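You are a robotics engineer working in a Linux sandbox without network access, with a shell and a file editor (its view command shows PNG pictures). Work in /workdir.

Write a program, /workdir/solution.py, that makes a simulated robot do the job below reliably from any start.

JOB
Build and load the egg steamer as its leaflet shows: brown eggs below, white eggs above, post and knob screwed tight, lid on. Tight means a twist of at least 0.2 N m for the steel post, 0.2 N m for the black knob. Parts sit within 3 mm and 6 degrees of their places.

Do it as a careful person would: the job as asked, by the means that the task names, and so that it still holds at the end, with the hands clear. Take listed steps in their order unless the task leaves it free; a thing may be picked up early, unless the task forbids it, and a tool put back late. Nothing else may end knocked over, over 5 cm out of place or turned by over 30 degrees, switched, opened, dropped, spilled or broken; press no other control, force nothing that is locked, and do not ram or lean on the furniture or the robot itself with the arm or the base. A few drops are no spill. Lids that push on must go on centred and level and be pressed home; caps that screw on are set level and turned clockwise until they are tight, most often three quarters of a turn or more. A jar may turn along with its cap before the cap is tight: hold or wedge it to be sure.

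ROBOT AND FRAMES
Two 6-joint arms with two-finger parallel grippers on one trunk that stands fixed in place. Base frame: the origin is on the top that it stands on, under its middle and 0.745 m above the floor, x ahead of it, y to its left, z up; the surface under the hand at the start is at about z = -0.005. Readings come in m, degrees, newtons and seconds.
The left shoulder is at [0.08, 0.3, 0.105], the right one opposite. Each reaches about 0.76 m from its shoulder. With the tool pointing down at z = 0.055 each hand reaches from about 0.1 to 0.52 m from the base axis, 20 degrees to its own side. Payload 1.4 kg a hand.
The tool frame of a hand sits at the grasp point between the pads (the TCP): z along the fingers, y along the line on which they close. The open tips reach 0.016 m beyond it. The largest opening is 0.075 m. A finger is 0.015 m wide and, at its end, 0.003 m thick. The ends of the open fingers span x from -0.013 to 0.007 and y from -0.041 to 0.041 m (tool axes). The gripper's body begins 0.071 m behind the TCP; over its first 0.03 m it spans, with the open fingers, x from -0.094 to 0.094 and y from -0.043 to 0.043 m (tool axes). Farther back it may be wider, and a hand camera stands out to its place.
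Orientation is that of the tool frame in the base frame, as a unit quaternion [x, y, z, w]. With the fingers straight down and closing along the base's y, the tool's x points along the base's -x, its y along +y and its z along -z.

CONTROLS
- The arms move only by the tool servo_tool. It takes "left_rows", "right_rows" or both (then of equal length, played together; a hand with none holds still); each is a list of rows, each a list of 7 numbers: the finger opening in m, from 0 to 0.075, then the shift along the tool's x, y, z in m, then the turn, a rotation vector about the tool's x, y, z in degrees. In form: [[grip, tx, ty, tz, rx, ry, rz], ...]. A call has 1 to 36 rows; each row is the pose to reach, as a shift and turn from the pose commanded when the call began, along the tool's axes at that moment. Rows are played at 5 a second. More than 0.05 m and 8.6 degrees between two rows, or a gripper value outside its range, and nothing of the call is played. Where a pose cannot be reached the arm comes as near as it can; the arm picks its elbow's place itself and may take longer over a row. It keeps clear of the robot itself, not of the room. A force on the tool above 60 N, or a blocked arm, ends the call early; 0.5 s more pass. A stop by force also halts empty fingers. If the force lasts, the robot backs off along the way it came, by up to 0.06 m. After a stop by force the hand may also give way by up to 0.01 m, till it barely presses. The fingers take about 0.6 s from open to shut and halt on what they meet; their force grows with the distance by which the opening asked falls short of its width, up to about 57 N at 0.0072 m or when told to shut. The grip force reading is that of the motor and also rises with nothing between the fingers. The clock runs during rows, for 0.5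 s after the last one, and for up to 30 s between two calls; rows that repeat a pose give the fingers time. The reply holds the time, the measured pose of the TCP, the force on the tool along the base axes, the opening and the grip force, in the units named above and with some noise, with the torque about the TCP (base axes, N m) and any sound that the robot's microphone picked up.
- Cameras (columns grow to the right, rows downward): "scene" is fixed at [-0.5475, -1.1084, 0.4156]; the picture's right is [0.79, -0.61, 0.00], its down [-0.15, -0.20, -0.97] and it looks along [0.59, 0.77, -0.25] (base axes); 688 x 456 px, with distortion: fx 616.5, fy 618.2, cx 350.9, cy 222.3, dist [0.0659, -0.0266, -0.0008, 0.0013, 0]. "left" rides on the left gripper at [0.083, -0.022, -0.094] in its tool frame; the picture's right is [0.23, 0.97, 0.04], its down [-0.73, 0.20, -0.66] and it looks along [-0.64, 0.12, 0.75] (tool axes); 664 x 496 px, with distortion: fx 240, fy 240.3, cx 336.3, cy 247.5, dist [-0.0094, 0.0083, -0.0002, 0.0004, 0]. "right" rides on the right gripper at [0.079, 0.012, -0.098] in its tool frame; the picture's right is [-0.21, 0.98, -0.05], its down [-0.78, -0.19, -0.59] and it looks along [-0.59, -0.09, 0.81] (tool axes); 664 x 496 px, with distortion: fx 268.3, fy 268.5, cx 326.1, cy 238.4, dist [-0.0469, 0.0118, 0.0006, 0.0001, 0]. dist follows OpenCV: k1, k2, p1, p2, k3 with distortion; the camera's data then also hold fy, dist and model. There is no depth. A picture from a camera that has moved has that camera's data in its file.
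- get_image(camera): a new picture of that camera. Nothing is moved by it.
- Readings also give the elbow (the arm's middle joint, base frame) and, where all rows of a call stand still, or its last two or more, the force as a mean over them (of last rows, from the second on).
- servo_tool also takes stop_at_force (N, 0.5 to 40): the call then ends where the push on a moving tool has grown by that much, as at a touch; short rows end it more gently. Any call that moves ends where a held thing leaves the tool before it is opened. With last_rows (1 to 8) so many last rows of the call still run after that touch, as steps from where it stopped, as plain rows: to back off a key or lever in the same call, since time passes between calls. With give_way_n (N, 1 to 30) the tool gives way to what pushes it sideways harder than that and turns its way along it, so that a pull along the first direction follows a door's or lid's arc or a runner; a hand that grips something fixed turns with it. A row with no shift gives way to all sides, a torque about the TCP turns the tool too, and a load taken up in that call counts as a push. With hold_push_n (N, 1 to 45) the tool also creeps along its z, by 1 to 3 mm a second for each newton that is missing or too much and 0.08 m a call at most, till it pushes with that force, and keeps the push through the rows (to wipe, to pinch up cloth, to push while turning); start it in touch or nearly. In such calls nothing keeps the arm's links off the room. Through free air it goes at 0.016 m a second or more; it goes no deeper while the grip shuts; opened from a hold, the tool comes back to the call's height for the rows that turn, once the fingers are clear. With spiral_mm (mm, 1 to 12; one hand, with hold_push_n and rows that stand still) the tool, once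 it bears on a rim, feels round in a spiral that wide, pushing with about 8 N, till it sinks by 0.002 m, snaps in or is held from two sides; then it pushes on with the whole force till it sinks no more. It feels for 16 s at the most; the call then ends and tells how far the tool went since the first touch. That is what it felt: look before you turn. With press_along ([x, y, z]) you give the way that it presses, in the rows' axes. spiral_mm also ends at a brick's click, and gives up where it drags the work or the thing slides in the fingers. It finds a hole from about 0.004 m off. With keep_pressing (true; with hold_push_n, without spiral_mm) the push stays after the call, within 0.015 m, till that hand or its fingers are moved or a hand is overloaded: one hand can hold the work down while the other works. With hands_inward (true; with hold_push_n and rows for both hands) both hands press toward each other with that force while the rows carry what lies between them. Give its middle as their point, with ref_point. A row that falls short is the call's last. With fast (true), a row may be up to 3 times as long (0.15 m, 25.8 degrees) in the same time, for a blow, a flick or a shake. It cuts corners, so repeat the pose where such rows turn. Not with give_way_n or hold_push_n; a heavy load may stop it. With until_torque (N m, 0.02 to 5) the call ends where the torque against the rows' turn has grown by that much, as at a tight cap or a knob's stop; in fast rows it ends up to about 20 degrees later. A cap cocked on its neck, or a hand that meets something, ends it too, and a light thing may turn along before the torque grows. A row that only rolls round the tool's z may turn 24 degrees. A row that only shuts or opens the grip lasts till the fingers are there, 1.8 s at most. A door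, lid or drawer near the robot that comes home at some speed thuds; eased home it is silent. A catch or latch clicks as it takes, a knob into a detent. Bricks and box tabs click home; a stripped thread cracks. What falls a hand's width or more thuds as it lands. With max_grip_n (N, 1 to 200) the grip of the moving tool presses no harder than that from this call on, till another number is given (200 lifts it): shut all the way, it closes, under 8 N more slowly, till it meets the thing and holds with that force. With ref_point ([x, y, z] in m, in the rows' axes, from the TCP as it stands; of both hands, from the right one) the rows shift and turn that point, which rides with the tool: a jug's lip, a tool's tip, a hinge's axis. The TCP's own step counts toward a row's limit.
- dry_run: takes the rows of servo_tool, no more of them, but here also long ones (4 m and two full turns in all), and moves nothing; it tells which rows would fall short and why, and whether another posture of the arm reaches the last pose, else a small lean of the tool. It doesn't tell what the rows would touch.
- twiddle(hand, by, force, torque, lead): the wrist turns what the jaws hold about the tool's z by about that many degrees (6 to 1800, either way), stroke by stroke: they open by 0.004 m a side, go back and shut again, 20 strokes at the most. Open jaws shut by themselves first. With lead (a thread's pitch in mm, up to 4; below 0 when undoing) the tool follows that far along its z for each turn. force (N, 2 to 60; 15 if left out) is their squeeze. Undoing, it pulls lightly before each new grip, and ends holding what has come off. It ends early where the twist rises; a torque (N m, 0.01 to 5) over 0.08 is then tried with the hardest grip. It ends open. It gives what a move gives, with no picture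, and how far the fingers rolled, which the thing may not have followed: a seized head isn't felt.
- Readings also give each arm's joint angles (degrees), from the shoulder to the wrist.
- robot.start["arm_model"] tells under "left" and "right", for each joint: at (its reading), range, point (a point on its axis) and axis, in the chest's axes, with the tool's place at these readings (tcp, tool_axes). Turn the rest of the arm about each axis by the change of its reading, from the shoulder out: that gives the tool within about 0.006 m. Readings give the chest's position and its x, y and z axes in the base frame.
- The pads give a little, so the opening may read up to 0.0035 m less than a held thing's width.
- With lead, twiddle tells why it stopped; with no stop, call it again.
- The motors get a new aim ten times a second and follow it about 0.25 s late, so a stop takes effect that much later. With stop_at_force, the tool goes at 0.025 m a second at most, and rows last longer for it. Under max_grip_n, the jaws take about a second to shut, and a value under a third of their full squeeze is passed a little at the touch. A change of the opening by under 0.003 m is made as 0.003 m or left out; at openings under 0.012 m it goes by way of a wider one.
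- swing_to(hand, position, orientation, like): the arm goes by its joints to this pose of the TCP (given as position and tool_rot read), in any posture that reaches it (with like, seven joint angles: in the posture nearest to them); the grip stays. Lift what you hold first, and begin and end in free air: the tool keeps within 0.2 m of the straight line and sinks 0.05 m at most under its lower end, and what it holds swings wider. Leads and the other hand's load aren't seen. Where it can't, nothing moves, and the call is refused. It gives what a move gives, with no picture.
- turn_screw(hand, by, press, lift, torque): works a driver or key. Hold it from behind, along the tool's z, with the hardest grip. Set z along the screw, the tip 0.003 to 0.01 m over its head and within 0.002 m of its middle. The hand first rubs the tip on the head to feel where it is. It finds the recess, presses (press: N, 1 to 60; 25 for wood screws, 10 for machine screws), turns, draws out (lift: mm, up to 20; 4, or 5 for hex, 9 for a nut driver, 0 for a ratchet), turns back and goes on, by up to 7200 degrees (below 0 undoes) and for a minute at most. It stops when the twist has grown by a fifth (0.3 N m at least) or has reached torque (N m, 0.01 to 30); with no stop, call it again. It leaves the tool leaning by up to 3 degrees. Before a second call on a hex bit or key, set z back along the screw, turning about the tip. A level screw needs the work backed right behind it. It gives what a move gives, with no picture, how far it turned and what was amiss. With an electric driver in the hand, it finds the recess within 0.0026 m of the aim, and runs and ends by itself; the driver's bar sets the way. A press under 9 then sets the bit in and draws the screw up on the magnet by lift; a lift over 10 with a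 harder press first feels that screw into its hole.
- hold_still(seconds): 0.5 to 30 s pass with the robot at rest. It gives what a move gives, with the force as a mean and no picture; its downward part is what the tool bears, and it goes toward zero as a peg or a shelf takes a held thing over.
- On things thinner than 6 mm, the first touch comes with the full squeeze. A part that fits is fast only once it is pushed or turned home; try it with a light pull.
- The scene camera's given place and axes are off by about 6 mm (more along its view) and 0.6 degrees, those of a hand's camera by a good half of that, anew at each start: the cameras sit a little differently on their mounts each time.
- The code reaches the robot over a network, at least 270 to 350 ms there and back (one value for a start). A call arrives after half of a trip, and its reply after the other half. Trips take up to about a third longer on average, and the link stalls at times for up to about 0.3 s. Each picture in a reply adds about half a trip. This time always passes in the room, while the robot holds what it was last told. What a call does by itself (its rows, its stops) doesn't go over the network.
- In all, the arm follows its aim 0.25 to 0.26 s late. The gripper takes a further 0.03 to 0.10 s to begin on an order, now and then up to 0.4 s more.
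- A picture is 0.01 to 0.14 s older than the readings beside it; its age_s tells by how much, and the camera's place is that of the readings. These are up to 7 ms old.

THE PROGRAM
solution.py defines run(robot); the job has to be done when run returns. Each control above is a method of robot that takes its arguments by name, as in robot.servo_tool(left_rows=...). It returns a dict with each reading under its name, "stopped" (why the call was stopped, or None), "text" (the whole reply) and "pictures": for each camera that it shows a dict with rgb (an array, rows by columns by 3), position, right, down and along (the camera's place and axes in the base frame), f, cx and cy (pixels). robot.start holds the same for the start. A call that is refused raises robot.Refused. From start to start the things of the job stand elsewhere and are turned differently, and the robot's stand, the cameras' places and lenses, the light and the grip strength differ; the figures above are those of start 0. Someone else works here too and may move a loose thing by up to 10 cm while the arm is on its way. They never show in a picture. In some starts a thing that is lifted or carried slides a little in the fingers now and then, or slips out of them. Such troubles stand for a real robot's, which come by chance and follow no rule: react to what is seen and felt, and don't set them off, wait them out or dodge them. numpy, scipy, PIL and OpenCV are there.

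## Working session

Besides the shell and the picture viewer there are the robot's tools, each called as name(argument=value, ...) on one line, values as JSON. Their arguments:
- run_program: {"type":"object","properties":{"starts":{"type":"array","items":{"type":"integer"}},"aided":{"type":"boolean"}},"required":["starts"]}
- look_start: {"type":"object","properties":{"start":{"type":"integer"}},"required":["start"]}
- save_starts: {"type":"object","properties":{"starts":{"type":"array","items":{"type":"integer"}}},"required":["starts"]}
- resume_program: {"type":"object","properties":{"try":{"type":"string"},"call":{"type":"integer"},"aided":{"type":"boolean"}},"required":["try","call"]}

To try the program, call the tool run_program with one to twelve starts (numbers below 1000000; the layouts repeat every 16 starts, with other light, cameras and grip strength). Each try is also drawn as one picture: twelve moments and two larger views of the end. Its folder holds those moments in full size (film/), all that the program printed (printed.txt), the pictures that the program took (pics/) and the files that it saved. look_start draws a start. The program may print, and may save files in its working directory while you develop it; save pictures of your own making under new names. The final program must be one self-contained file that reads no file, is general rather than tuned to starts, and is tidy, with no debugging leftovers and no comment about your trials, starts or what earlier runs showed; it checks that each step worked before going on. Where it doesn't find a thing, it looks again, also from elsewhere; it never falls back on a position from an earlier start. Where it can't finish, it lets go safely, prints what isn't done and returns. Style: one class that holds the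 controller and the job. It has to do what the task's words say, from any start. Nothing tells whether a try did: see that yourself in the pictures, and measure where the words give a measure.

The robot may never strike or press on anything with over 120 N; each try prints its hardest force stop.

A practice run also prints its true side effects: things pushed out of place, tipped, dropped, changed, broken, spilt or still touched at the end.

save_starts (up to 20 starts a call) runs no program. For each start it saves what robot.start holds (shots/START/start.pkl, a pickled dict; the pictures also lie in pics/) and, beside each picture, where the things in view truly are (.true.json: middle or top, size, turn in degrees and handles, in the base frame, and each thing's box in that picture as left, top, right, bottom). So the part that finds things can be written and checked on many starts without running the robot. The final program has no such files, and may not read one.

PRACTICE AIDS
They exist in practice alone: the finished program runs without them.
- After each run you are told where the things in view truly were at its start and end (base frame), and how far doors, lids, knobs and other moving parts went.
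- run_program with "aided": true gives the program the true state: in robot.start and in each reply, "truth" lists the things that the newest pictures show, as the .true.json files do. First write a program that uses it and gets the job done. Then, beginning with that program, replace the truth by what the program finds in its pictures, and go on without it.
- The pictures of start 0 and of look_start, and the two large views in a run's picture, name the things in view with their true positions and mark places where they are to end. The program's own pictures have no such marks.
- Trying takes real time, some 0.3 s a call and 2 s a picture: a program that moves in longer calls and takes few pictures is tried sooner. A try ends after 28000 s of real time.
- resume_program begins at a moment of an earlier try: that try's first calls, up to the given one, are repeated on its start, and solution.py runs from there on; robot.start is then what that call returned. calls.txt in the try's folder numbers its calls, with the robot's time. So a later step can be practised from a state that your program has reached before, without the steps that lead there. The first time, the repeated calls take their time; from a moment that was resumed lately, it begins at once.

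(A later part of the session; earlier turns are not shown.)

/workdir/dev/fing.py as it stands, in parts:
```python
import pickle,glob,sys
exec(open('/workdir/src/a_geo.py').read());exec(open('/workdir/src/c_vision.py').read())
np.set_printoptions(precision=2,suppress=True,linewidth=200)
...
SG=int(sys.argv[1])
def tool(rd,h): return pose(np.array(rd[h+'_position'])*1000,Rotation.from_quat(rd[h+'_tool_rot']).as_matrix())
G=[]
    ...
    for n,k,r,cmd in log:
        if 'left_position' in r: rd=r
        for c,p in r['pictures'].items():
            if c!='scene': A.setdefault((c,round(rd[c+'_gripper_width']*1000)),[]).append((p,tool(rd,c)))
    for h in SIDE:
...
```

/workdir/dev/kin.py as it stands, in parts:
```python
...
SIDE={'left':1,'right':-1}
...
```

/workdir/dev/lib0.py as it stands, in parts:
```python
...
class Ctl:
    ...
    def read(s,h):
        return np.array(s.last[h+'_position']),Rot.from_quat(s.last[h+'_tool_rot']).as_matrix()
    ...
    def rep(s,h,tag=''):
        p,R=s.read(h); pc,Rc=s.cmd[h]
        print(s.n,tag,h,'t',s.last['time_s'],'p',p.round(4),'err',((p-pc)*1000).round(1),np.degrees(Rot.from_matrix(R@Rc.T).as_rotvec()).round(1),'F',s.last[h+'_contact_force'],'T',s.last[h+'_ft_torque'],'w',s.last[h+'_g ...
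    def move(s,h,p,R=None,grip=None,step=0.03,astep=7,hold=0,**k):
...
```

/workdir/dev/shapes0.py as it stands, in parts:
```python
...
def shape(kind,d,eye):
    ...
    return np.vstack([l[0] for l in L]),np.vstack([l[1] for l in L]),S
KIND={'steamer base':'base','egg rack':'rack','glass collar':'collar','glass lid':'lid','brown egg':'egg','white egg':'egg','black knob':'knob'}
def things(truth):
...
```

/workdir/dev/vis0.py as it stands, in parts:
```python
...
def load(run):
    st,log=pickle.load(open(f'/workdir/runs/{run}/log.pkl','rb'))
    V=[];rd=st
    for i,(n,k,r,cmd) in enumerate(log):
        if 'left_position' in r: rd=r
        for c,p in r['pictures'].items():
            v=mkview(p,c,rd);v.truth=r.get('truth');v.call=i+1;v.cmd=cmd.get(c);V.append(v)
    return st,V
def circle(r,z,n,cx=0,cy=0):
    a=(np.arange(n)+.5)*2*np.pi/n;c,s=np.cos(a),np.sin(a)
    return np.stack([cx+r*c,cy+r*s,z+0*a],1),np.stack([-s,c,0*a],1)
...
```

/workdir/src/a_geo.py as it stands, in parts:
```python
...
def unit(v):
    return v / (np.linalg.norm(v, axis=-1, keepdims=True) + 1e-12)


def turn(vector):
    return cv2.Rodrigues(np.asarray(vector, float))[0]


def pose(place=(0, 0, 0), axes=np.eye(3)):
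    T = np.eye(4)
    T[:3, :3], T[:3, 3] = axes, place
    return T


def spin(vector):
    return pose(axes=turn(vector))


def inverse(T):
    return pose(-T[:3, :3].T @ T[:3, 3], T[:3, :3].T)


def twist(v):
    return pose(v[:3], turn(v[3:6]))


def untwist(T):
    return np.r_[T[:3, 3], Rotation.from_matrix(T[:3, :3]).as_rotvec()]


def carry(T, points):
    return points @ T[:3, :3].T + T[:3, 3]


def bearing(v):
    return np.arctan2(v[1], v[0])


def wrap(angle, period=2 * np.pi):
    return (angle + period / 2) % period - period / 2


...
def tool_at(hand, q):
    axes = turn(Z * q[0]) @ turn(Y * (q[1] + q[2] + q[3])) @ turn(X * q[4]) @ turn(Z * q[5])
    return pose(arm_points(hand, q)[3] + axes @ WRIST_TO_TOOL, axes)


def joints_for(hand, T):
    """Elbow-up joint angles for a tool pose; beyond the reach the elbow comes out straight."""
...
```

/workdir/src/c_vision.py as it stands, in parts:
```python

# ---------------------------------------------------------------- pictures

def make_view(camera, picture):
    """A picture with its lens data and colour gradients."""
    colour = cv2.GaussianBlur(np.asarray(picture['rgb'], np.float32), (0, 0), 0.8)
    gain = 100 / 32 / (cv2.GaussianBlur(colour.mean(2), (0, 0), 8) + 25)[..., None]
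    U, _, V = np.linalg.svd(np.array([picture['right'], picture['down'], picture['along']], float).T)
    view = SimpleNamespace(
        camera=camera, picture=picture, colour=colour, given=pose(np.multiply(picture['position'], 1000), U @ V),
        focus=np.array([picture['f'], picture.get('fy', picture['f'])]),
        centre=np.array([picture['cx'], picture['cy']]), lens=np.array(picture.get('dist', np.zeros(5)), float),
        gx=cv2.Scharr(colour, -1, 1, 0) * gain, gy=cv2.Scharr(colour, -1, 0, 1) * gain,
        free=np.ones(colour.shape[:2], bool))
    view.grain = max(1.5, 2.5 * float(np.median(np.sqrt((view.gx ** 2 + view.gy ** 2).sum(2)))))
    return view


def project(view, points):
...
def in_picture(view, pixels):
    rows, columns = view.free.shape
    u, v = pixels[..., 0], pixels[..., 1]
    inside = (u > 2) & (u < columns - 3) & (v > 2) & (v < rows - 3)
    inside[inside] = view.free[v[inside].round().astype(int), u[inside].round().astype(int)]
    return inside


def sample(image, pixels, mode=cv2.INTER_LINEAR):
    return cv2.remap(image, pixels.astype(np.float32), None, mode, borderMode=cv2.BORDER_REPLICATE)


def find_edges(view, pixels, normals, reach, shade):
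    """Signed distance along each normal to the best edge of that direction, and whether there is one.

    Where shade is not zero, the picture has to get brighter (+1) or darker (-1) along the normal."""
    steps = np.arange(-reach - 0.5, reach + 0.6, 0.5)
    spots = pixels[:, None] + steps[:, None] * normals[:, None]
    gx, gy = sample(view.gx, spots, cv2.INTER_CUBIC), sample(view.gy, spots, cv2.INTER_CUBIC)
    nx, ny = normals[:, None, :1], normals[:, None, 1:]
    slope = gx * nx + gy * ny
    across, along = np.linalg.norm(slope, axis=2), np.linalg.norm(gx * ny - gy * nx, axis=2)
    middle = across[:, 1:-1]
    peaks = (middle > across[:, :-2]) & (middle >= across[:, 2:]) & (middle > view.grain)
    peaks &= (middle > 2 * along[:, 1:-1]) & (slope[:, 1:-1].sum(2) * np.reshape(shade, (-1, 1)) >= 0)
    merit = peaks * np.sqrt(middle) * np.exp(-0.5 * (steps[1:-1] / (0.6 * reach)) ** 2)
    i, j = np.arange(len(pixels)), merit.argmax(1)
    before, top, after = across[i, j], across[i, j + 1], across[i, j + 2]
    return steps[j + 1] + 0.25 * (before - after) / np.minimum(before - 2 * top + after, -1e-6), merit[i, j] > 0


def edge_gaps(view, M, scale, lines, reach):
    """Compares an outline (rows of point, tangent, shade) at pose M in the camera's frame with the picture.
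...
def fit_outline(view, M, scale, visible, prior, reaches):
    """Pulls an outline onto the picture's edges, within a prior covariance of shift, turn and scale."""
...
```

View /workdir/dev/m.png

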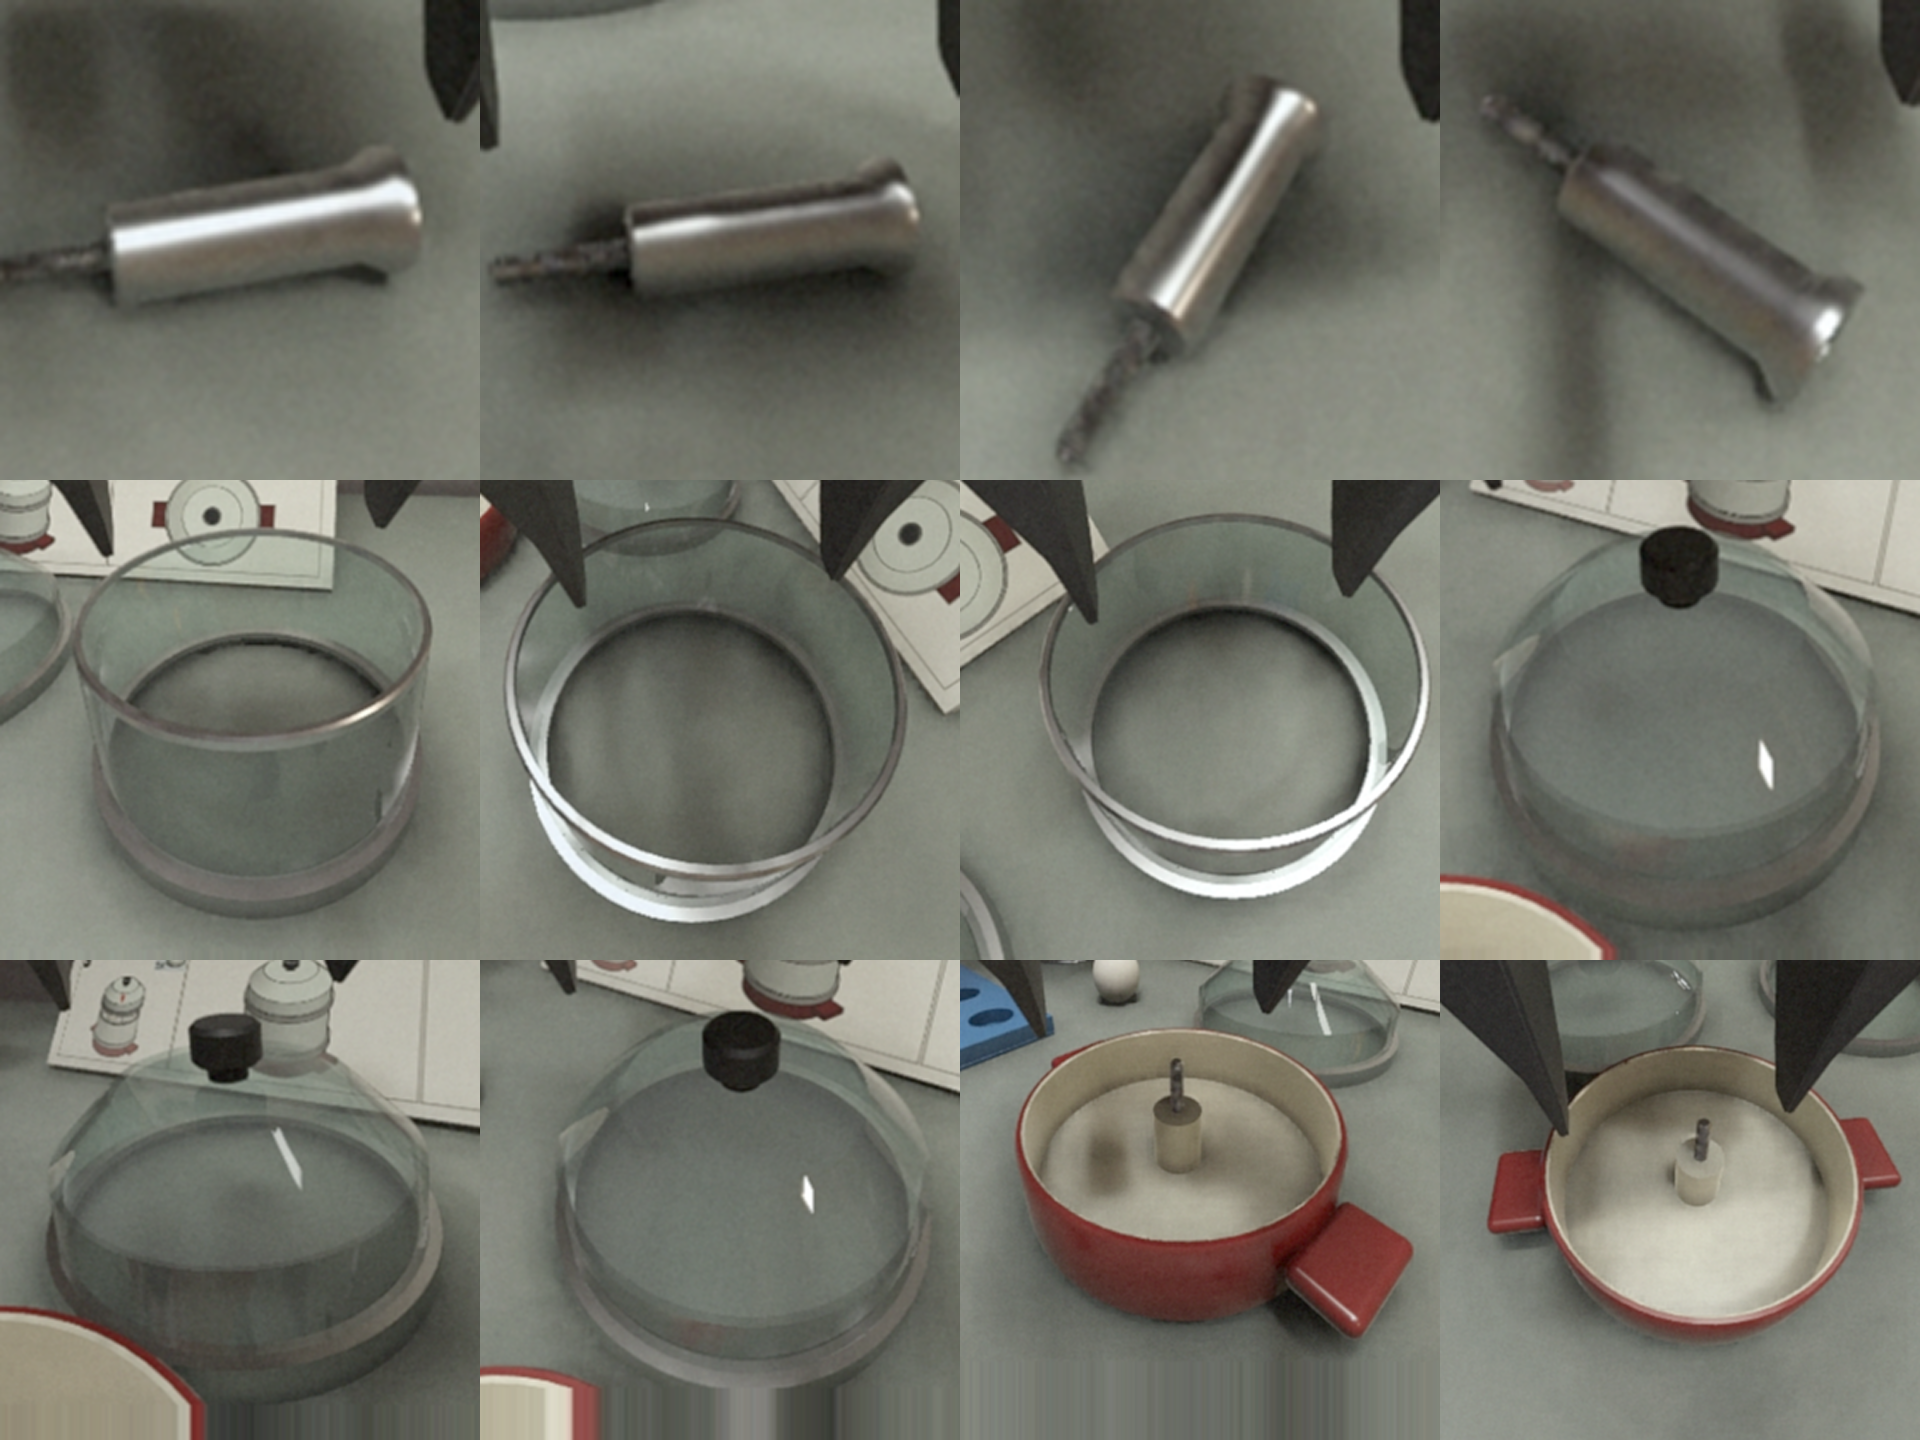

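```bash
cd /workdir/src && cat > b_shapes.py <<'E'


# ---------------------------------------------------------------- the kit's parts at scale 1

HOLE_CIRCLE = 36.43
# rings: radius, height, points. flanks: radius and height at both ends, points. solids: radii, heights.
SHAPES = {
    'base': dict(rings=[(64.1, 38.15, 72), (10.24, 32.3, 12), (10.24, 5.3, 12), (63.3, 5.3, 36), (2.4, 56.8, 4)],
                 flanks=[(66.4, 12, 66.4, 35, 4), (10.24, 8, 10.24, 31, 4), (2.8, 34, 2.8, 55, 4)],
                 solids=[(63.5, 66.4, 0, 38.15), (0, 64, 0, 5.3), (0, 10.24, 0, 32.3), (0, 3, 0, 56.8)]),
    'rack': dict(rings=[(60, 2.2, 60), (10.2, 15, 14), (3.56, 15, 6)],
                 flanks=[(10.2, 3, 10.2, 14, 2)],
                 solids=[(0, 10.2, 0, 15), (0, 60, 0, 2.2)]),
    'post': dict(rings=[(11.2, 0.5, 16), (8, 52, 12), (2.6, 76, 5)],
                 flanks=[(8, 10, 8, 51, 9), (11.4, 3, 8, 9, 2), (2.8, 54, 2.8, 75, 5)],
                 solids=[(0, 11.4, 0, 4), (0, 8, 0, 52), (0, 3, 0, 76)]),
    'knob': dict(rings=[(11.3, 0, 20), (11.3, 22, 20), (8.7, 24.8, 12)],
                 flanks=[(11.3, 1, 11.3, 21, 5)],
                 solids=[(0, 11.3, 0, 22), (0, 9.3, 0, 24.8)]),
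    'collar': dict(rings=[(66.6, 75.4, 48), (63.6, 75.4, 48), (71, 0, 40), (71, 8, 40), (63.6, 8, 40)],
                   flanks=[(66.4, 12, 66.4, 70, 6)],
                   solids=[(67.5, 71, 0, 8), (63.6, 71, 6, 8), (63.6, 66.6, 72.4, 75.4)],
                   glass=[(63.6, 66.6, 8, 75.4)]),
    'lid': dict(rings=[(71, 0, 44), (71, 8, 44), (63.6, 8, 44), (13.1, 65, 20), (13.1, 75.6, 20), (66.4, 30, 24)],
                flanks=[(13.1, 65, 13.1, 75.6, 4), (66.4, 10, 66.4, 29, 3)],
                solids=[(67.5, 71, 0, 8), (63.6, 71, 6, 8), (0, 13.1, 65, 76.2), (0, 7, 58, 66)],
                glass=[(63.6, 66.6, 8, 32), (50, 62, 32, 42), (35, 50, 42, 51), (0, 35, 51, 60)]),
    'egg': dict(rings=[], flanks=[], solids=[(0, 18.5, -12, 11), (0, 13, -21, 20)]),
}
EGG_SUPPORT = np.array([24.14, 0.4, 3.26, -0.4, -0.11])
HANDLE = (68, 89, 15, 33)


def ring(radius, height, count, x=0, y=0):
    angles = (np.arange(count) + 0.5) * 2 * np.pi / count
    lines = np.zeros((len(angles), 7))
    lines[:, 4], lines[:, 3] = np.cos(angles), -np.sin(angles)
    lines[:, 0], lines[:, 1], lines[:, 2] = x + radius * lines[:, 4], y - radius * lines[:, 3], height
    return lines


def segment(a, b, count, shade=0):
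    a, b = np.asarray(a, float), np.asarray(b, float)
    lines = np.full((count, 7), float(shade))
    lines[:, :3], lines[:, 3:6] = a + np.outer(np.arange(count) + 0.5, b - a) / count, unit(b - a)
    return lines


def flanks(r0, z0, r1, z1, count, eye):
    """The two lines along which the eye grazes a cone."""
    grazing = np.arccos(np.clip((r0 + (r1 - r0) / (z1 - z0) * (eye[2] - z0)) / (np.hypot(*eye[:2]) + 1e-6), -1, 1))
    sides = [np.array([np.cos(a), np.sin(a), 0]) for a in (bearing(eye) - grazing, bearing(eye) + grazing)]
    return np.vstack([segment(side * r0 + Z * z0, side * r1 + Z * z1, count) for side in sides])


def egg_reach(cosine):
    """How far an egg reaches from its middle in a direction with this cosine to its axis."""
    return np.polynomial.chebyshev.chebval(cosine, EGG_SUPPORT)


def egg_outline(eye, count=36):
    distance, sight = np.linalg.norm(eye), unit(eye)
    right = unit(np.cross(sight, [0.01, 0.02, 1]))
    around = ring(1, 0, count)[:, :2] @ [right, np.cross(sight, right)]
    normals = around
    for _ in range(3):
        sine = egg_reach(normals[:, 2:]) / max(distance, 40)
        normals = around * np.sqrt(1 - sine ** 2) + sine * sight
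    up = normals[:, 2:]
    points = egg_reach(up) * normals + (egg_reach(up + 1e-4) - egg_reach(up)) * 1e4 * (Z - up * normals)
    return np.c_[points, np.cross(normals, sight), np.zeros(count)]


def rack_holes():
    lines = []
    for third in np.arange(3) * 120 * DEG:
        for radius, count, out, angle in ((16.64, 18, HOLE_CIRCLE, 0), (2.57, 4, 24.9, 60), (2.57, 4, 38.4, 60),
                                          (2.57, 4, 50.8, 50.26), (2.57, 4, 50.8, 69.74)):
            lines.append(ring(radius, 2.2, count, out * np.cos(third + angle * DEG), out * np.sin(third + angle * DEG)))
    return lines


def base_handles():
    root, end, half, top = HANDLE
    corners = np.array([(root, -half, top), (end, -half, top), (end, half, top), (root, half, top)])
    return [segment(a * [side, 1, 1], b * [side, 1, 1], 4) for side in (-1, 1) for a, b in zip(corners, corners[1:])]


def fixed_lines(kind):
    extras = rack_holes() if kind == 'rack' else base_handles() if kind == 'base' else []
    return np.vstack([np.zeros((0, 7))] + [ring(*r) for r in SHAPES[kind]['rings']] + extras)


FIXED_LINES = {kind: fixed_lines(kind) for kind in SHAPES}


def hidden(points, eye, solids, skin=0.6):
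    """Which points lie behind one of the solid rings."""
    rays = eye - points + 1e-9
    a, b, c = (rays[:, :2] ** 2).sum(1), (points * rays)[:, :2].sum(1), (points[:, :2] ** 2).sum(1)
    inner, outer, low, high = np.array(solids, float).T[:, :, None]
    ends = (np.array([low + skin, high - skin]) - points[:, 2]) / rays[:, 2]
    first, last = np.maximum(ends.min(0), 0), np.minimum(ends.max(0), 1)
    closest, entry, leave = (a * t * t + 2 * b * t + c for t in (np.clip(-b / a, first, last), first, last))
    return ((last > first) & (closest < (outer - skin) ** 2)
            & (np.maximum(entry, leave) > (inner + skin) ** 2 * (inner > 0))).any(0)


def outline(kind, eye):
    """The edges of a part that an eye sees, in the part's own frame."""
    if kind == 'egg':
        return egg_outline(eye)
    lines = np.vstack([FIXED_LINES[kind]] + [flanks(*f, eye) for f in SHAPES[kind]['flanks']])
    return lines[~hidden(lines[:, :3], eye, SHAPES[kind]['solids'])]


def rest_poses(kind, lying):
    """The ways in which a part rests on a table with its middle over the origin."""
    if not lying:
        rest = pose(Z * egg_reach(-1)) if kind == 'egg' else pose()
        headings = {'rack': range(0, 120, 8), 'base': range(0, 180, 10)}.get(kind, [0])
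    elif kind == 'egg':
        rest, headings = pose(Z * egg_reach(0), turn(Y * 90 * DEG)), range(0, 180, 30)
    elif kind == 'post':
        rest, headings = pose((-35, 0, 11.4), turn(Y * 93.4 * DEG)), range(0, 360, 10)
    else:
        rest, headings = pose((-12, 0, 11.3), turn(Y * 90 * DEG)), range(0, 360, 20)
    return [spin(Z * heading * DEG) @ rest for heading in headings]


# ---------------------------------------------------------------- the gripper

FINGER_TIP = [(6.15, 1.65, 12.86), (5.68, -0.74, 13.34), (-6.34, -1.34, 11.23), (-55.57, 1.65, -44.01)]
FINGER_EDGES = (np.array([(4.47, 23.2, -62.88), (6.45, 21.63, -50.75), (6.67, 6.06, -14.1)] + FINGER_TIP),
                np.array([(6.14, 23.55, -61.56), (6.52, 23.43, -55), (6.41, 6.38, -14.17)] + FINGER_TIP))


def finger_corners(hand, opening):
    return [((edge + Y * opening / 2) * [1, side, 1], side)
            for edge, side in zip(FINGER_EDGES, (SIDE[hand], -SIDE[hand]))]


def finger_outline(hand, opening):
    counts = (4, 14, 10, 1, 4, 8) if opening > 60 else (4, 14, 10, 1)
    return np.vstack([segment(a + (b - a) * 0.06, b + (a - b) * 0.06, count, -side)
                      for corners, side in finger_corners(hand, opening)
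                      for a, b, count in zip(corners, corners[1:], counts)])


def box_corners(*spans):
    return np.array(list(itertools.product(*spans)), float)


def gripper_mask(view, mount, opening):
    """False where the hand's camera sees its own gripper."""
    side, half = SIDE[view.camera], opening / 2
    bodies = [box_corners((-80, -8), (-48, 48), (-130, -70)),
              box_corners((-20, 5), (side * (half - 37), side * (half + 24)), (-80, -62)),
              box_corners((-90, -50), (0, -side * (half + 24)), (-80, -60))]
    for corners, way in finger_corners(view.camera, opening):
        root = box_corners((-85, 4), (way * (half + 3), way * (half + 23)), (-60,))
        bodies += [np.vstack([corners[[0, 1, 2, 5, 6]], root]), corners[2:]]
    mask = np.zeros(view.free.shape, np.uint8)
    for body in bodies:
        cv2.fillConvexPoly(mask, cv2.convexHull(project(view, carry(inverse(mount), body)).round().astype(np.int32)), 1)
    return cv2.dilate(mask, cv2.getStructuringElement(cv2.MORPH_ELLIPSE, (7, 7))) == 0
E
python3 - <<'E'
s=open('c_vision.py').read()
s=s.replace('''    gain = 100 / 32 / (cv2.GaussianBlur(colour.mean(2), (0, 0), 8) + 25)[..., None]
''','''    vivid = 2 * colour - colour.mean(2, keepdims=True)
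    gain = 100 / 32 / (cv2.GaussianBlur(colour.mean(2), (0, 0), 8) + 60)[..., None]
''').replace("gx=cv2.Scharr(colour, -1, 1, 0) * gain, gy=cv2.Scharr(colour, -1, 0, 1) * gain,","gx=cv2.Scharr(vivid, -1, 1, 0) * gain, gy=cv2.Scharr(vivid, -1, 0, 1) * gain,")
s=s.replace("view.grain = max(1.5, 2.5 * float(np.median(np.sqrt((view.gx ** 2 + view.gy ** 2).sum(2)))))","view.grain = max(0.5, float(np.median(np.sqrt((view.gx ** 2 + view.gy ** 2).sum(2)))))")
s=s.replace('''    gx, gy = sample(view.gx, spots, cv2.INTER_CUBIC), sample(view.gy, spots, cv2.INTER_CUBIC)
''','''    aside = normals[:, None, ::-1] * [1.5, -1.5]
    gx, gy = (sum(sample(g, spots + k * aside, cv2.INTER_CUBIC) for k in (-1, 0, 1)) / 3 for g in (view.gx, view.gy))
''').replace("(middle > view.grain)","(middle > 1.5 * view.grain)")
s+='''

SKY_STEP, SKY_ROWS, SKY_COLUMNS, EDGE_WAYS = 0.3 * DEG, 320, 1200, 12


def on_sky(rays, tangents):
    """Row (from straight down), column (bearing) and edge direction of world rays."""
    east = unit(np.stack([-rays[..., 1], rays[..., 0], 0 * rays[..., 0]], -1))
    way = np.arctan2((tangents * np.cross(unit(rays), east)).sum(-1), (tangents * east).sum(-1))
    row = np.arctan2(np.hypot(rays[..., 0], rays[..., 1]), -rays[..., 2]) / SKY_STEP
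    column = np.arctan2(rays[..., 1], rays[..., 0]) / SKY_STEP
    return np.minimum(row.round().astype(int), SKY_ROWS - 1), column.round().astype(int), way / np.pi * EDGE_WAYS


def world_rays(view, camera, pixels):
    matrix = np.array([[view.focus[0], 0, view.centre[0]], [0, view.focus[1], view.centre[1]], [0, 0, 1]])
    flat = cv2.undistortPoints(np.asarray(pixels, float).reshape(-1, 1, 2), matrix, view.lens)[:, 0]
    return unit(np.c_[flat, np.ones(len(flat))]) @ camera[:3, :3].T


def sky_maps(view, camera):
    """Nearness to an edge, by edge direction, over the rays about the camera's plumb line.

    In these maps a thing that circles the camera's foot only shifts along the columns."""
    xx, yy, xy = (cv2.GaussianBlur((a * b).sum(2), (0, 0), 0.6)
                  for a, b in ((view.gx, view.gx), (view.gy, view.gy), (view.gx, view.gy)))
    angle, strength = 0.5 * np.arctan2(2 * xy, xx - yy), np.sqrt(np.hypot(xx - yy, 2 * xy)) / view.grain
    edges = cv2.Canny((50 * strength * np.cos(angle)).astype(np.int16), (50 * strength * np.sin(angle)).astype(np.int16),
                      75, 140, L2gradient=True)
    edges[0, 0] = 255
    v, u = np.nonzero(edges)
    rays = world_rays(view, camera, np.c_[u, v])
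    ways = on_sky(rays, world_rays(view, camera, np.c_[u - np.sin(angle[v, u]), v + np.cos(angle[v, u])]) - rays)[2]
    down, around = np.meshgrid(np.arange(SKY_ROWS) * SKY_STEP, np.arange(SKY_COLUMNS) * SKY_STEP, indexing='ij')
    sky = np.stack([np.sin(down) * np.cos(around), np.sin(down) * np.sin(around), -np.cos(down)], -1)
    pixels = project(view, (1000 * sky @ camera[:3, :3]).astype(np.float32))
    seen = in_picture(view, pixels)
    maps = np.zeros((EDGE_WAYS, SKY_ROWS, SKY_COLUMNS), np.int8)
    for way in range(EDGE_WAYS):
        chosen = (np.abs(wrap(ways - way, EDGE_WAYS)) < 1.25) & view.free[v, u]
        blank = np.ones(edges.shape, np.uint8)
        blank[v[chosen], u[chosen]] = 0
        near = np.exp(-0.5 * (np.minimum(cv2.distanceTransform(blank, cv2.DIST_L2, 3), 9) / 1.5) ** 2)
        maps[way] = seen * sample(100 * near - 80 * cv2.blur(near, (25, 25)) - 12, pixels)
    return maps


def table_scores(maps, eye, kind, rests, scale, spots):
    """How well a part fits the edge maps at each spot of the table, and its best rest pose there.

    The eye's height counts from the table; the rest pose is turned by the spot's bearing from the eye."""
    offsets = spots - eye[:2]
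    ranges, bearings = np.hypot(offsets[..., 0], offsets[..., 1]), np.arctan2(offsets[..., 1], offsets[..., 0])
    radii = [max(0, ranges.min() - 5)]
    while radii[-1] < min(ranges.max() + 5, 2.6 * eye[2]) or len(radii) % 8:
        radii.append(radii[-1] + min(6, 1.3 * SKY_STEP * (eye[2] + radii[-1] ** 2 / eye[2])))
    radii = np.array(radii)
    weight = (maps[0, 100:] != 0).sum(0) @ np.exp(1j * SKY_STEP * np.arange(SKY_COLUMNS))
    columns = np.clip(wrap(bearings - np.angle(weight)) / SKY_STEP, -320, 320) + np.angle(weight) / SKY_STEP
    first, width = int(columns.min()) - 3, int(np.ptp(columns)) + 7
    strips = np.lib.stride_tricks.sliding_window_view(np.concatenate([maps, maps[..., :width]], 2), width, 2)
    scores = np.zeros((len(rests), len(radii), width), np.float32)
    for (i, rest), j in itertools.product(enumerate(rests), range(0, len(radii), 8)):
        lines = outline(kind, carry(inverse(rest), np.array([-radii[j + 4], 0, eye[2]]) / scale))
        rays = carry(rest, lines[:, :3]) * scale - Z * eye[2] + radii[j:j + 8, None, None] * X
        row, column, way = on_sky(rays, lines[:, 3:6] @ rest[:3, :3].T)
        picked = strips[way.round().astype(int) % EDGE_WAYS, row, (column + first) % SKY_COLUMNS]
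        scores[i, j:j + 8] = picked.sum(1, dtype=np.int16) / (100 * len(lines))
    best = cv2.dilate(scores.max(0), np.ones((3, 3), np.uint8))
    cells = np.stack([columns - first, np.interp(ranges, radii, np.arange(len(radii)))], -1)
    covered = (ranges < radii[-1]) & (np.abs(wrap(bearings - np.angle(weight))) < 320 * SKY_STEP)
    return sample(best, cells) * covered, sample(scores.argmax(0).astype(np.uint8), cells, cv2.INTER_NEAREST)
'''
open('c_vision.py','w').write(s)
E
cat > d_state.py <<'E'


# ---------------------------------------------------------------- the controller and the job

def spread(shift, degrees):
    """Covariance of a pose from its standard deviations."""
    return np.diag(np.r_[np.ones(3) * shift, np.ones(3) * degrees * DEG] ** 2)


SWAY = np.array([0.12, 0.15, 0.15, 0.2, 0.2, 0.2]) * DEG


class EggSteamerJob:
    """Keeps one Kalman estimate of the arms' errors and the parts' poses, and works from it."""

    def __init__(self, robot):
        self.robot = robot
        self.reading, self.q, self.opening = {}, {}, {}
        self.take_reading(robot.start)
        self.value, self.covariance = {}, np.zeros((0, 0))
        self.add_unknown('table', [-5.], [[5. ** 2]])
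        self.add_unknown('scale', [1.04], [[0.06 ** 2]])
        self.add_unknown('scene', np.zeros(6), spread((6, 6, 12), 0.6))
        self.mount, self.sways, self.serial = {}, {}, itertools.count()
        for hand in SIDE:
            self.mount[hand] = inverse(tool_at(hand, self.q[hand])) @ make_view(hand, robot.start['pictures'][hand]).given
            self.add_unknown((hand, 'mount'), np.zeros(6), spread((2.2, 2.2, 5), 0.35))
            self.add_unknown((hand, 'stand'), np.zeros(6), spread(6, 0.25))
            self.add_unknown((hand, 'joints'), np.zeros(6), np.diag((np.array([1, 1.2, 1.2, 2.5, 2.5, 2.5]) * DEG) ** 2))
            self.sways[hand] = [(next(self.serial), self.q[hand])]
            self.add_unknown(self.sways[hand][0][0], np.zeros(6), np.diag(SWAY ** 2))
        self.things = []
        self.start_motion()

    def take_reading(self, reply):
        self.reading = reply
        for hand, side in SIDE.items():
            a = reply[hand + '_joint angles']
            axes = tool_at(hand, np.array([-side * a[0], a[1], a[3], a[4], side * (90 - a[5]), -side * a[6]]) * DEG)[:3, :3]
            self.q[hand] = joints_for(hand, pose(np.multiply(reply[hand + '_position'], 1000), axes))
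            self.opening[hand] = 1000 * reply[hand + '_gripper_width']

    # ------------------------------------------------------------ the estimate

    @property
    def scale(self):
        return self.value['scale'][0]

    @property
    def table(self):
        return self.value['table'][0]

    def slots(self, *names):
        ends = dict(zip(self.value, np.cumsum([len(v) for v in self.value.values()])))
        return np.concatenate([np.arange(ends[name] - len(self.value[name]), ends[name]) for name in names])

    def drop_unknown(self, name):
        if name in self.value:
            gone = self.slots(name)
            self.covariance = np.delete(np.delete(self.covariance, gone, 0), gone, 1)
            del self.value[name]

    def add_unknown(self, name, value, covariance):
        self.drop_unknown(name)
        self.value[name] = np.array(value, float)
        self.covariance = np.pad(self.covariance, (0, len(value)))
        self.loosen(name, covariance)

    def loosen(self, name, covariance):
        self.covariance[np.ix_(self.slots(name), self.slots(name))] += covariance

    def kept_sway(self, hand, q):
        """The share of the joints' latest play and flex that still holds in another posture."""
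        way = np.linalg.norm(q - self.sways[hand][-1][1])
        return np.exp(-way / (60 * DEG)) * (0.9 + 0.1 * np.exp(-way / DEG))

    def renew_sway(self, hand):
        old, new, kept = self.sways[hand][-1][0], next(self.serial), self.kept_sway(hand, self.q[hand])
        if kept > 0.98:
            return
        self.add_unknown(new, kept * self.value[old], np.zeros((6, 6)))
        self.covariance[self.slots(new)] = kept * self.covariance[self.slots(old)]
        self.covariance[:, self.slots(new)] = kept * self.covariance[:, self.slots(old)]
        self.loosen(new, (1 - kept ** 2) * np.diag(SWAY ** 2))
        self.loosen((hand, 'joints'), (1 - kept) * np.eye(6) * (0.03 * DEG) ** 2)
        self.sways[hand].append((new, self.q[hand]))
        if len(self.sways[hand]) > 12:
            self.drop_unknown(self.sways[hand].pop(0)[0])

    def tool(self, hand, q=None, sway=None):
        """Where the tool truly is at these joint readings."""
        q = self.q[hand] if q is None else q
        if sway is None:
            sway = self.kept_sway(hand, q) * self.value[self.sways[hand][-1][0]]
        stand = pose(SHOULDER[hand]) @ twist(self.value[hand, 'stand']) @ pose(-SHOULDER[hand])
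        return stand @ tool_at(hand, q + self.value[hand, 'joints'] + sway)

    def joints(self, hand, T):
        """The joint readings at which the tool truly is at this pose."""
        stand = pose(SHOULDER[hand]) @ twist(self.value[hand, 'stand']) @ pose(-SHOULDER[hand])
        q = joints_for(hand, inverse(stand) @ T) - self.value[hand, 'joints']
        return q - self.kept_sway(hand, q) * self.value[self.sways[hand][-1][0]]

    def camera(self, view):
        if view.camera == 'scene':
            return view.given @ twist(self.value['scene'])
        return self.tool(view.camera, view.q, self.value[view.sway]) @ self.lens_mount(view.camera)

    def lens_mount(self, hand):
        return self.mount[hand] @ twist(self.value[hand, 'mount'])

    def frame(self, bearer):
        if bearer == 'table':
            return pose(Z * self.table)
        return self.tool(bearer) if isinstance(bearer, str) else self.where(bearer)

    def where(self, thing):
        change = self.value[thing.key]
        return self.frame(thing.bearer) @ pose(thing.pose[:3, 3] + change[:3], turn(change[3:]) @ thing.pose[:3, :3])

    def put(self, thing, bearer, T, covariance, pivot=None):
        """Notes that a thing is at pose T and goes with the table, a hand or another thing."""
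        thing.bearer, thing.pose = bearer, inverse(self.frame(bearer)) @ T
        lever = np.eye(6)
        if pivot is not None:
            lever[:3, 3:] = np.cross(np.eye(3), thing.pose[:3, 3] - pivot).T
        self.add_unknown(thing.key, np.zeros(6), lever @ covariance @ lever.T)

    def unknowns_of(self, bearer):
        if bearer == 'table':
            return ['table']
        if isinstance(bearer, str):
            return [(bearer, 'stand'), (bearer, 'joints'), self.sways[bearer][-1][0]]
        return [bearer.key] + self.unknowns_of(bearer.bearer)

    def linearise(self, model, names):
        """A model's pose and scale, and their slopes by the whole estimate."""
        M, scale = model()
        back, slopes = inverse(M), np.zeros((7, len(self.covariance)))
        for name in set(names):
            for i, slot in enumerate(self.slots(name)):
                self.value[name][i] += 1e-5
                moved, grown = model()
                self.value[name][i] -= 1e-5
                D = back @ moved
                slopes[:, slot] = np.array([*D[:3, 3], D[2, 1], D[0, 2], D[1, 0], grown - scale]) * 1e5
        return M, scale, slopes

    def learn(self, model, names, fit, floor):
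        """Iterated Kalman step with an outline fit; the floor is what the fit itself may be off by."""
        values, vectors = np.linalg.eigh(fit.information)
        root = (vectors * np.sqrt(np.maximum(values, 1e-9))).T
        wanted, noise = np.linalg.solve(root.T, fit.pull), np.eye(7) + root @ floor @ root.T
        start = np.concatenate(list(self.value.values()))
        change, cuts = np.zeros(len(start)), np.cumsum([len(v) for v in self.value.values()])[:-1]
        for _ in range(3):
            M, scale, slopes = self.linearise(model, names)
            H = root @ slopes
            miss = wanted - root @ np.r_[untwist(inverse(fit.pose) @ M), scale - fit.scale] + H @ change
            gain = np.linalg.solve(H @ self.covariance @ H.T + noise, H @ self.covariance).T
            step, change = gain @ miss - change, gain @ miss
            self.value = dict(zip(self.value, np.split(start + change, cuts)))
            if np.abs(slopes @ step)[3:6].max() < 0.5 * DEG:
                break
        self.covariance -= gain @ (H @ self.covariance)
        self.covariance = (self.covariance + self.covariance.T) / 2

    # ------------------------------------------------------------ seeing

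    def view(self, camera):
        view = make_view(camera, self.robot.get_image(camera=camera)['pictures'][camera])
        for hand in SIDE:
            self.renew_sway(hand)
        if camera in SIDE:
            view.q, view.sway, view.opening = self.q[camera], self.sways[camera][-1][0], self.opening[camera]
            view.free = gripper_mask(view, self.lens_mount(camera), view.opening)
        return view

    def sight_fingers(self, views):
        """Finds how a camera sits on its hand from the fingers in pictures that share one opening."""
        hand, lines = views[0].camera, finger_outline(views[0].camera, views[0].opening)
        view = make_view(hand, dict(views[0].picture, rgb=np.mean([v.picture['rgb'] for v in views], 0)))

        def model():
            return inverse(self.lens_mount(hand)), 1.0

        floor = np.diag(np.r_[[0.15] * 3, [0.1 * DEG] * 3, 1e-4] ** 2)
        M, scale, slopes = self.linearise(model, [(hand, 'mount')])
        fit = fit_outline(view, M, scale, lambda N, _: lines[in_picture(view, project(view, carry(N, lines[:, :3])))],
                          slopes @ self.covariance @ slopes.T + floor, (24, 16, 12, 8, 5, 3, 2, 1.5))
        if fit and fit.support > 0.5:
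            self.learn(model, [(hand, 'mount')], fit, floor)

    def visible_lines(self, view, thing):
        """A function that gives the thing's unhidden outline for a pose in the camera's frame."""
        camera, here = self.camera(view), self.where(thing)
        sight = unit(here[:3, 3] - camera[:3, 3])
        screens = []
        for other in self.things:
            there = self.where(other)
            if other is not thing and np.linalg.norm(np.cross(there[:3, 3] - camera[:3, 3], sight)) < 190:
                screens.append((inverse(there) @ camera, SHAPES[other.kind]['solids']))

        def visible(M, scale):
            lines = outline(thing.kind, inverse(M)[:3, 3] / scale)
            points = carry(M, lines[:, :3] * scale)
            shown = in_picture(view, project(view, points)) & (points[:, 2] > 20)
            for into, solids in screens:
                shown &= ~hidden(carry(into, points) / scale, into[:3, 3] / scale, solids, 0)
            visible.share = shown.mean()
            return lines[shown]

        return visible

    def measure(self, view, thing):
        """Fits a thing's outline in a picture, near where it is thought to be."""
        def model():
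            return inverse(self.camera(view)) @ self.where(thing), self.scale

        hand = view.camera
        names = ['scale'] + self.unknowns_of(thing)
        names += [(hand, 'stand'), (hand, 'joints'), (hand, 'mount'), view.sway] if hand in SIDE else ['scene']
        visible = self.visible_lines(view, thing)
        lines = visible(*model())
        if len(lines) < 12:
            return None
        M, scale, slopes = self.linearise(model, names)
        blur = np.linalg.norm(M[:3, 3]) / view.focus[0]
        size = np.linalg.norm(np.ptp(lines[:, :3], axis=0)) / 2
        floor = np.diag(np.r_[[0.3 * blur] * 3, [0.4 * blur / size] * 3, 0.4 * blur / size] ** 2)
        prior = slopes @ self.covariance @ slopes.T + floor
        rows = edge_gaps(view, M, scale, lines, 1)[2]
        doubt = 2.5 * np.sqrt(((rows @ prior) * rows).sum(1).max())
        fit = fit_outline(view, M, scale, visible, prior, [r for r in (12, 8, 8, 5, 5, 3) if r < doubt + 3] + [2, 1.5, 1.5])
        if fit:
            fit.share, fit.blur = visible.share, blur
            fit.accept = lambda: self.learn(model, names, fit, floor)
        return fit
E
cat > ../dev/off.py <<'E'
"offline harness"
import pickle,glob,sys,time,os
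for f in sorted(glob.glob('/workdir/src/[a-c]_*.py')): exec(open(f).read())
exec(''.join(open(f).read() for f in sorted(glob.glob('/workdir/src/[d-x]_*.py'))))
if not hasattr(EggSteamerJob,'start_motion'): EggSteamerJob.start_motion=lambda s:None
np.set_printoptions(precision=2,suppress=True,linewidth=200)
def show(ims,cols=2,fn='/workdir/dev/m.png',sc=1):
    h=max(i.shape[0] for i in ims);w=max(i.shape[1] for i in ims);W=np.zeros((h*((len(ims)+cols-1)//cols),w*cols,3),np.uint8)
    for i,im in enumerate(ims): W[i//cols*h:i//cols*h+im.shape[0],i%cols*w:i%cols*w+im.shape[1]]=im
    cv2.imwrite(fn,cv2.resize(W[...,::-1],None,fx=sc,fy=sc,interpolation=cv2.INTER_AREA))
KIND={'steamer base':'base','egg rack':'rack','glass collar':'collar','glass lid':'lid','brown egg':'egg','white egg':'egg','black knob':'knob','steel post':'post'}
RUNS=sorted([f.split('/')[-2] for f in glob.glob('/workdir/runs/00[789]_*/log.pkl')],key=lambda r:int(r.split('start')[1]))
def replay(run):
    st,log=pickle.load(open(f'/workdir/runs/{run}/log.pkl','rb'))
    rb=SimpleNamespace(start=st);job=EggSteamerJob(rb);V=[];truth={}
    def gen():
        for n,k,r,cmd in log:
            if 'left_position' in r: job.take_reading(r)
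            for c in r['pictures']:
                rb.get_image=lambda camera:r
                v=job.view(c);v.truth=r.get('truth') or [];yield v
    return job,gen()
def alltruth(V):
    T=[]
    for v in V[::-1]:
        for o in v.truth:
            if o['name'] in KIND and not any(p['name']==o['name'] and np.hypot(*np.subtract(p['centre'],o['centre'])[:2])<.02 for p in T): T.append(o)
    return T
def overlay(job,v,k=1,things=None,gamma=.8):
    im=cv2.resize((255*(np.asarray(v.picture['rgb'])/255)**gamma).astype(np.uint8),None,fx=k,fy=k,interpolation=cv2.INTER_CUBIC)
    cs=cv2.findContours(cv2.resize(v.free.astype(np.uint8),None,fx=k,fy=k),cv2.RETR_LIST,cv2.CHAIN_APPROX_NONE)[0];cv2.drawContours(im,cs,-1,(0,90,255),1)
    for t in job.things if things is None else things:
        M=inverse(job.camera(v))@job.where(t);L=job.visible_lines(v,t)(M,job.scale)
        for p in project(v,carry(M,L[:,:3]*job.scale)): cv2.circle(im,tuple((((p+.5)*k-.5)*16).astype(int)),14,(0,255,0),-1,cv2.LINE_AA,4)
    return im if v.camera=='scene' else np.ascontiguousarray(im[::-1,::-1])
E
cd ../dev && cat > t2.py <<'E'
from off import *
GRID=np.stack(np.meshgrid(np.arange(-150,760,3.),np.arange(-750,750,3.),indexing='ij'),-1)
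job,V=replay(sys.argv[1]);V=list(V);T=alltruth(V);V=[v for v in V if v.camera!='scene']
for h in SIDE:
    for w in(75,0): job.sight_fingers([v for v in V if v.camera==h and abs(v.opening-w)<1])
    print(job.value[h,'mount'])
b=[o for o in T if o['name']=='steamer base'][0];print(b)
for v in V:
    v.free=gripper_mask(v,job.lens_mount(v.camera),v.opening)
    t=time.time();C=job.camera(v);m=sky_maps(v,C);t1=time.time()
    o=[]
    for s in(.9,.97,1.04,1.11,1.18):
        sc,ix=table_scores(m,C[:3,3]-Z*job.table,'base',[pose()],s,GRID);i=np.unravel_index(sc.argmax(),sc.shape);o+=[GRID[i],'%.2f'%sc[i]]
    print(v.camera,'%.2f'%v.grain,*o,'%.2f %.2f'%(t1-t,time.time()-t1))
E
export OMP_NUM_THREADS=1 OPENBLAS_NUM_THREADS=1; python3 t2.py 007_start0; python3 t2.py 009_start12
```

```text
[ 1.67  0.06  8.01 -0.   -0.    0.  ]
[1.37 2.9  2.76 0.   0.   0.  ]
{'name': 'steamer base', 'centre': [0.257, -0.12, 0.024], 'size': [0.179, 0.133, 0.057], 'yaw': -97.0, 'tilt': 0, 'foot_top_z': [-0.005, 0.053]}
left 1.64 [ 261. -111.] 0.15 [ 261. -102.] 0.33 [ 264. -108.] 0.14 [414. -93.] 0.05 [ 432. -408.] 0.04 0.16 0.16
right 1.67 [  -9. -402.] 0.09 [ 327. -615.] 0.05 [ 321. -612.] 0.04 [ 390. -372.] 0.08 [ 309. -600.] 0.10 0.15 0.15
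left 1.11 [ 261. -123.] 0.13 [ 264. -111.] 0.22 [ 267. -117.] 0.16 [ 270. -111.] 0.13 [ 276. -111.] 0.12 0.14 0.16
right 1.55 [ 360. -354.] 0.07 [ 444. -744.] 0.04 [ 681. -228.] 0.05 [ 399. -372.] 0.15 [ 303. -612.] 0.09 0.13 0.15
left 1.18 [ 390. -324.] 0.16 [ 261. -126.] 0.23 [ 261. -126.] 0.29 [ 450. -459.] 0.17 [ 453. -468.] 0.17 0.14 0.16
right 1.57 [ 696. -255.] 0.10 [ 402. -144.] 0.14 [ 651. -246.] 0.06 [ 402. -375.] 0.16 [ 534. -330.] 0.08 0.14 0.16
left 0.89 [756. 243.] 0.05 [750. 255.] 0.06 [438. 186.] 0.05 [459. -81.] 0.05 [750. 270.] 0.05 0.13 0.15
right 1.44 [636. -93.] 0.08 [ 255. -120.] 0.18 [ 255. -117.] 0.10 [ 306. -609.] 0.09 [ 333. -297.] 0.11 0.14 0.16
left 0.95 [ 732. -138.] 0.09 [ 642. -282.] 0.05 [ 699. -267.] 0.05 [ 696. -123.] 0.05 [ 456. -105.] 0.05 0.14 0.15
right 1.68 [ 699. -288.] 0.09 [ 252. -129.] 0.29 [ 249. -129.] 0.11 [ 675. -309.] 0.07 [ 705. -216.] 0.06 0.14 0.16
left 0.79 [480. 186.] 0.04 [477. 183.] 0.03 [468. 180.] 0.03 [462. 177.] 0.02 [456. 174.] 0.02 0.13 0.16
right 1.53 [ 246. -135.] 0.10 [ 255. -129.] 0.24 [ 252. -129.] 0.12 [ 732. -204.] 0.05 [750. -57.] 0.07 0.14 0.15
left 0.94 [-132.  282.] 0.03 [-126.  276.] 0.02 [-117.  270.] 0.03 [-132.  294.] 0.02 [-111.  261.] 0.03 0.12 0.15
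right 1.73 [ 252. -138.] 0.09 [ 255. -132.] 0.24 [ 255. -135.] 0.07 [396. 186.] 0.03 [-84.  72.] 0.03 0.13 0.15
[-1.84 -0.97  0.1  -0.    0.   -0.  ]
[-2.33  1.67 -3.79  0.   -0.   -0.  ]
{'name': 'steamer base', 'centre': [0.196, -0.355, 0.026], 'size': [0.177, 0.132, 0.057], 'yaw': -108.0, 'tilt': 0, 'foot_top_z': [-0.003, 0.054]}
left 1.59 [ 225. -366.] 0.19 [ 228. -366.] 0.34 [ 225. -360.] 0.32 [ 216. -348.] 0.11 [ 213. -345.] 0.05 0.15 0.15
right 1.66 [ 207. -339.] 0.08 [ 192. -342.] 0.12 [ 195. -345.] 0.16 [ 354. -525.] 0.09 [ 351. -522.] 0.06 0.14 0.15
left 1.13 [ 225. -357.] 0.21 [ 231. -351.] 0.21 [ 231. -354.] 0.16 [ 666. -183.] 0.12 [ 654. -183.] 0.10 0.13 0.14
right 1.27 [ 690. -354.] 0.14 [ 696. -354.] 0.13 [ 351. -663.] 0.09 [ 363. -516.] 0.14 [ 354. -648.] 0.07 0.13 0.15
left 1.16 [ 375. -453.] 0.17 [ 231. -375.] 0.27 [ 231. -372.] 0.33 [ 237. -372.] 0.17 [ 354. -423.] 0.09 0.14 0.15
right 1.24 [ 540. -384.] 0.14 [ 669. -351.] 0.11 [ 363. -513.] 0.10 [ 360. -510.] 0.13 [ 651. -372.] 0.06 0.13 0.15
left 1.00 [ 576. -168.] 0.05 [ 636. -177.] 0.06 [732. -60.] 0.06 [ 549. -156.] 0.04 [ 684. -108.] 0.03 0.13 0.15
right 1.29 [ 354. -225.] 0.10 [ 378. -219.] 0.13 [ 363. -222.] 0.07 [ 576. -219.] 0.07 [ 567. -213.] 0.06 0.15 0.16
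left 0.92 [ 675. -204.] 0.03 [ 672. -213.] 0.06 [ 672. -216.] 0.04 [ 651. -201.] 0.06 [ 627. -324.] 0.05 0.14 0.15
right 1.31 [ 357. -225.] 0.10 [ 360. -222.] 0.11 [ 339. -219.] 0.06 [ 678. -165.] 0.06 [ 672. -168.] 0.05 0.13 0.15
left 0.91 [135. 384.] 0.02 [ 36. 540.] 0.02 [ 90. 414.] 0.01 [132. 363.] 0.01 [ 18. 543.] 0.02 0.14 0.16
right 1.26 [ 360. -228.] 0.11 [ 357. -225.] 0.07 [ -3. 417.] 0.06 [276. 327.] 0.06 [288. 327.] 0.05 0.14 0.15
left 0.98 [-39. 615.] 0.03 [-138.  324.] 0.03 [-132.  318.] 0.04 [-126.  312.] 0.03 [-120.  306.] 0.04 0.12 0.15
right 1.60 [-72.  45.] 0.06 [-75.  51.] 0.05 [135. 198.] 0.05 [-111.  189.] 0.05 [-111.  195.] 0.06 0.13 0.15
```

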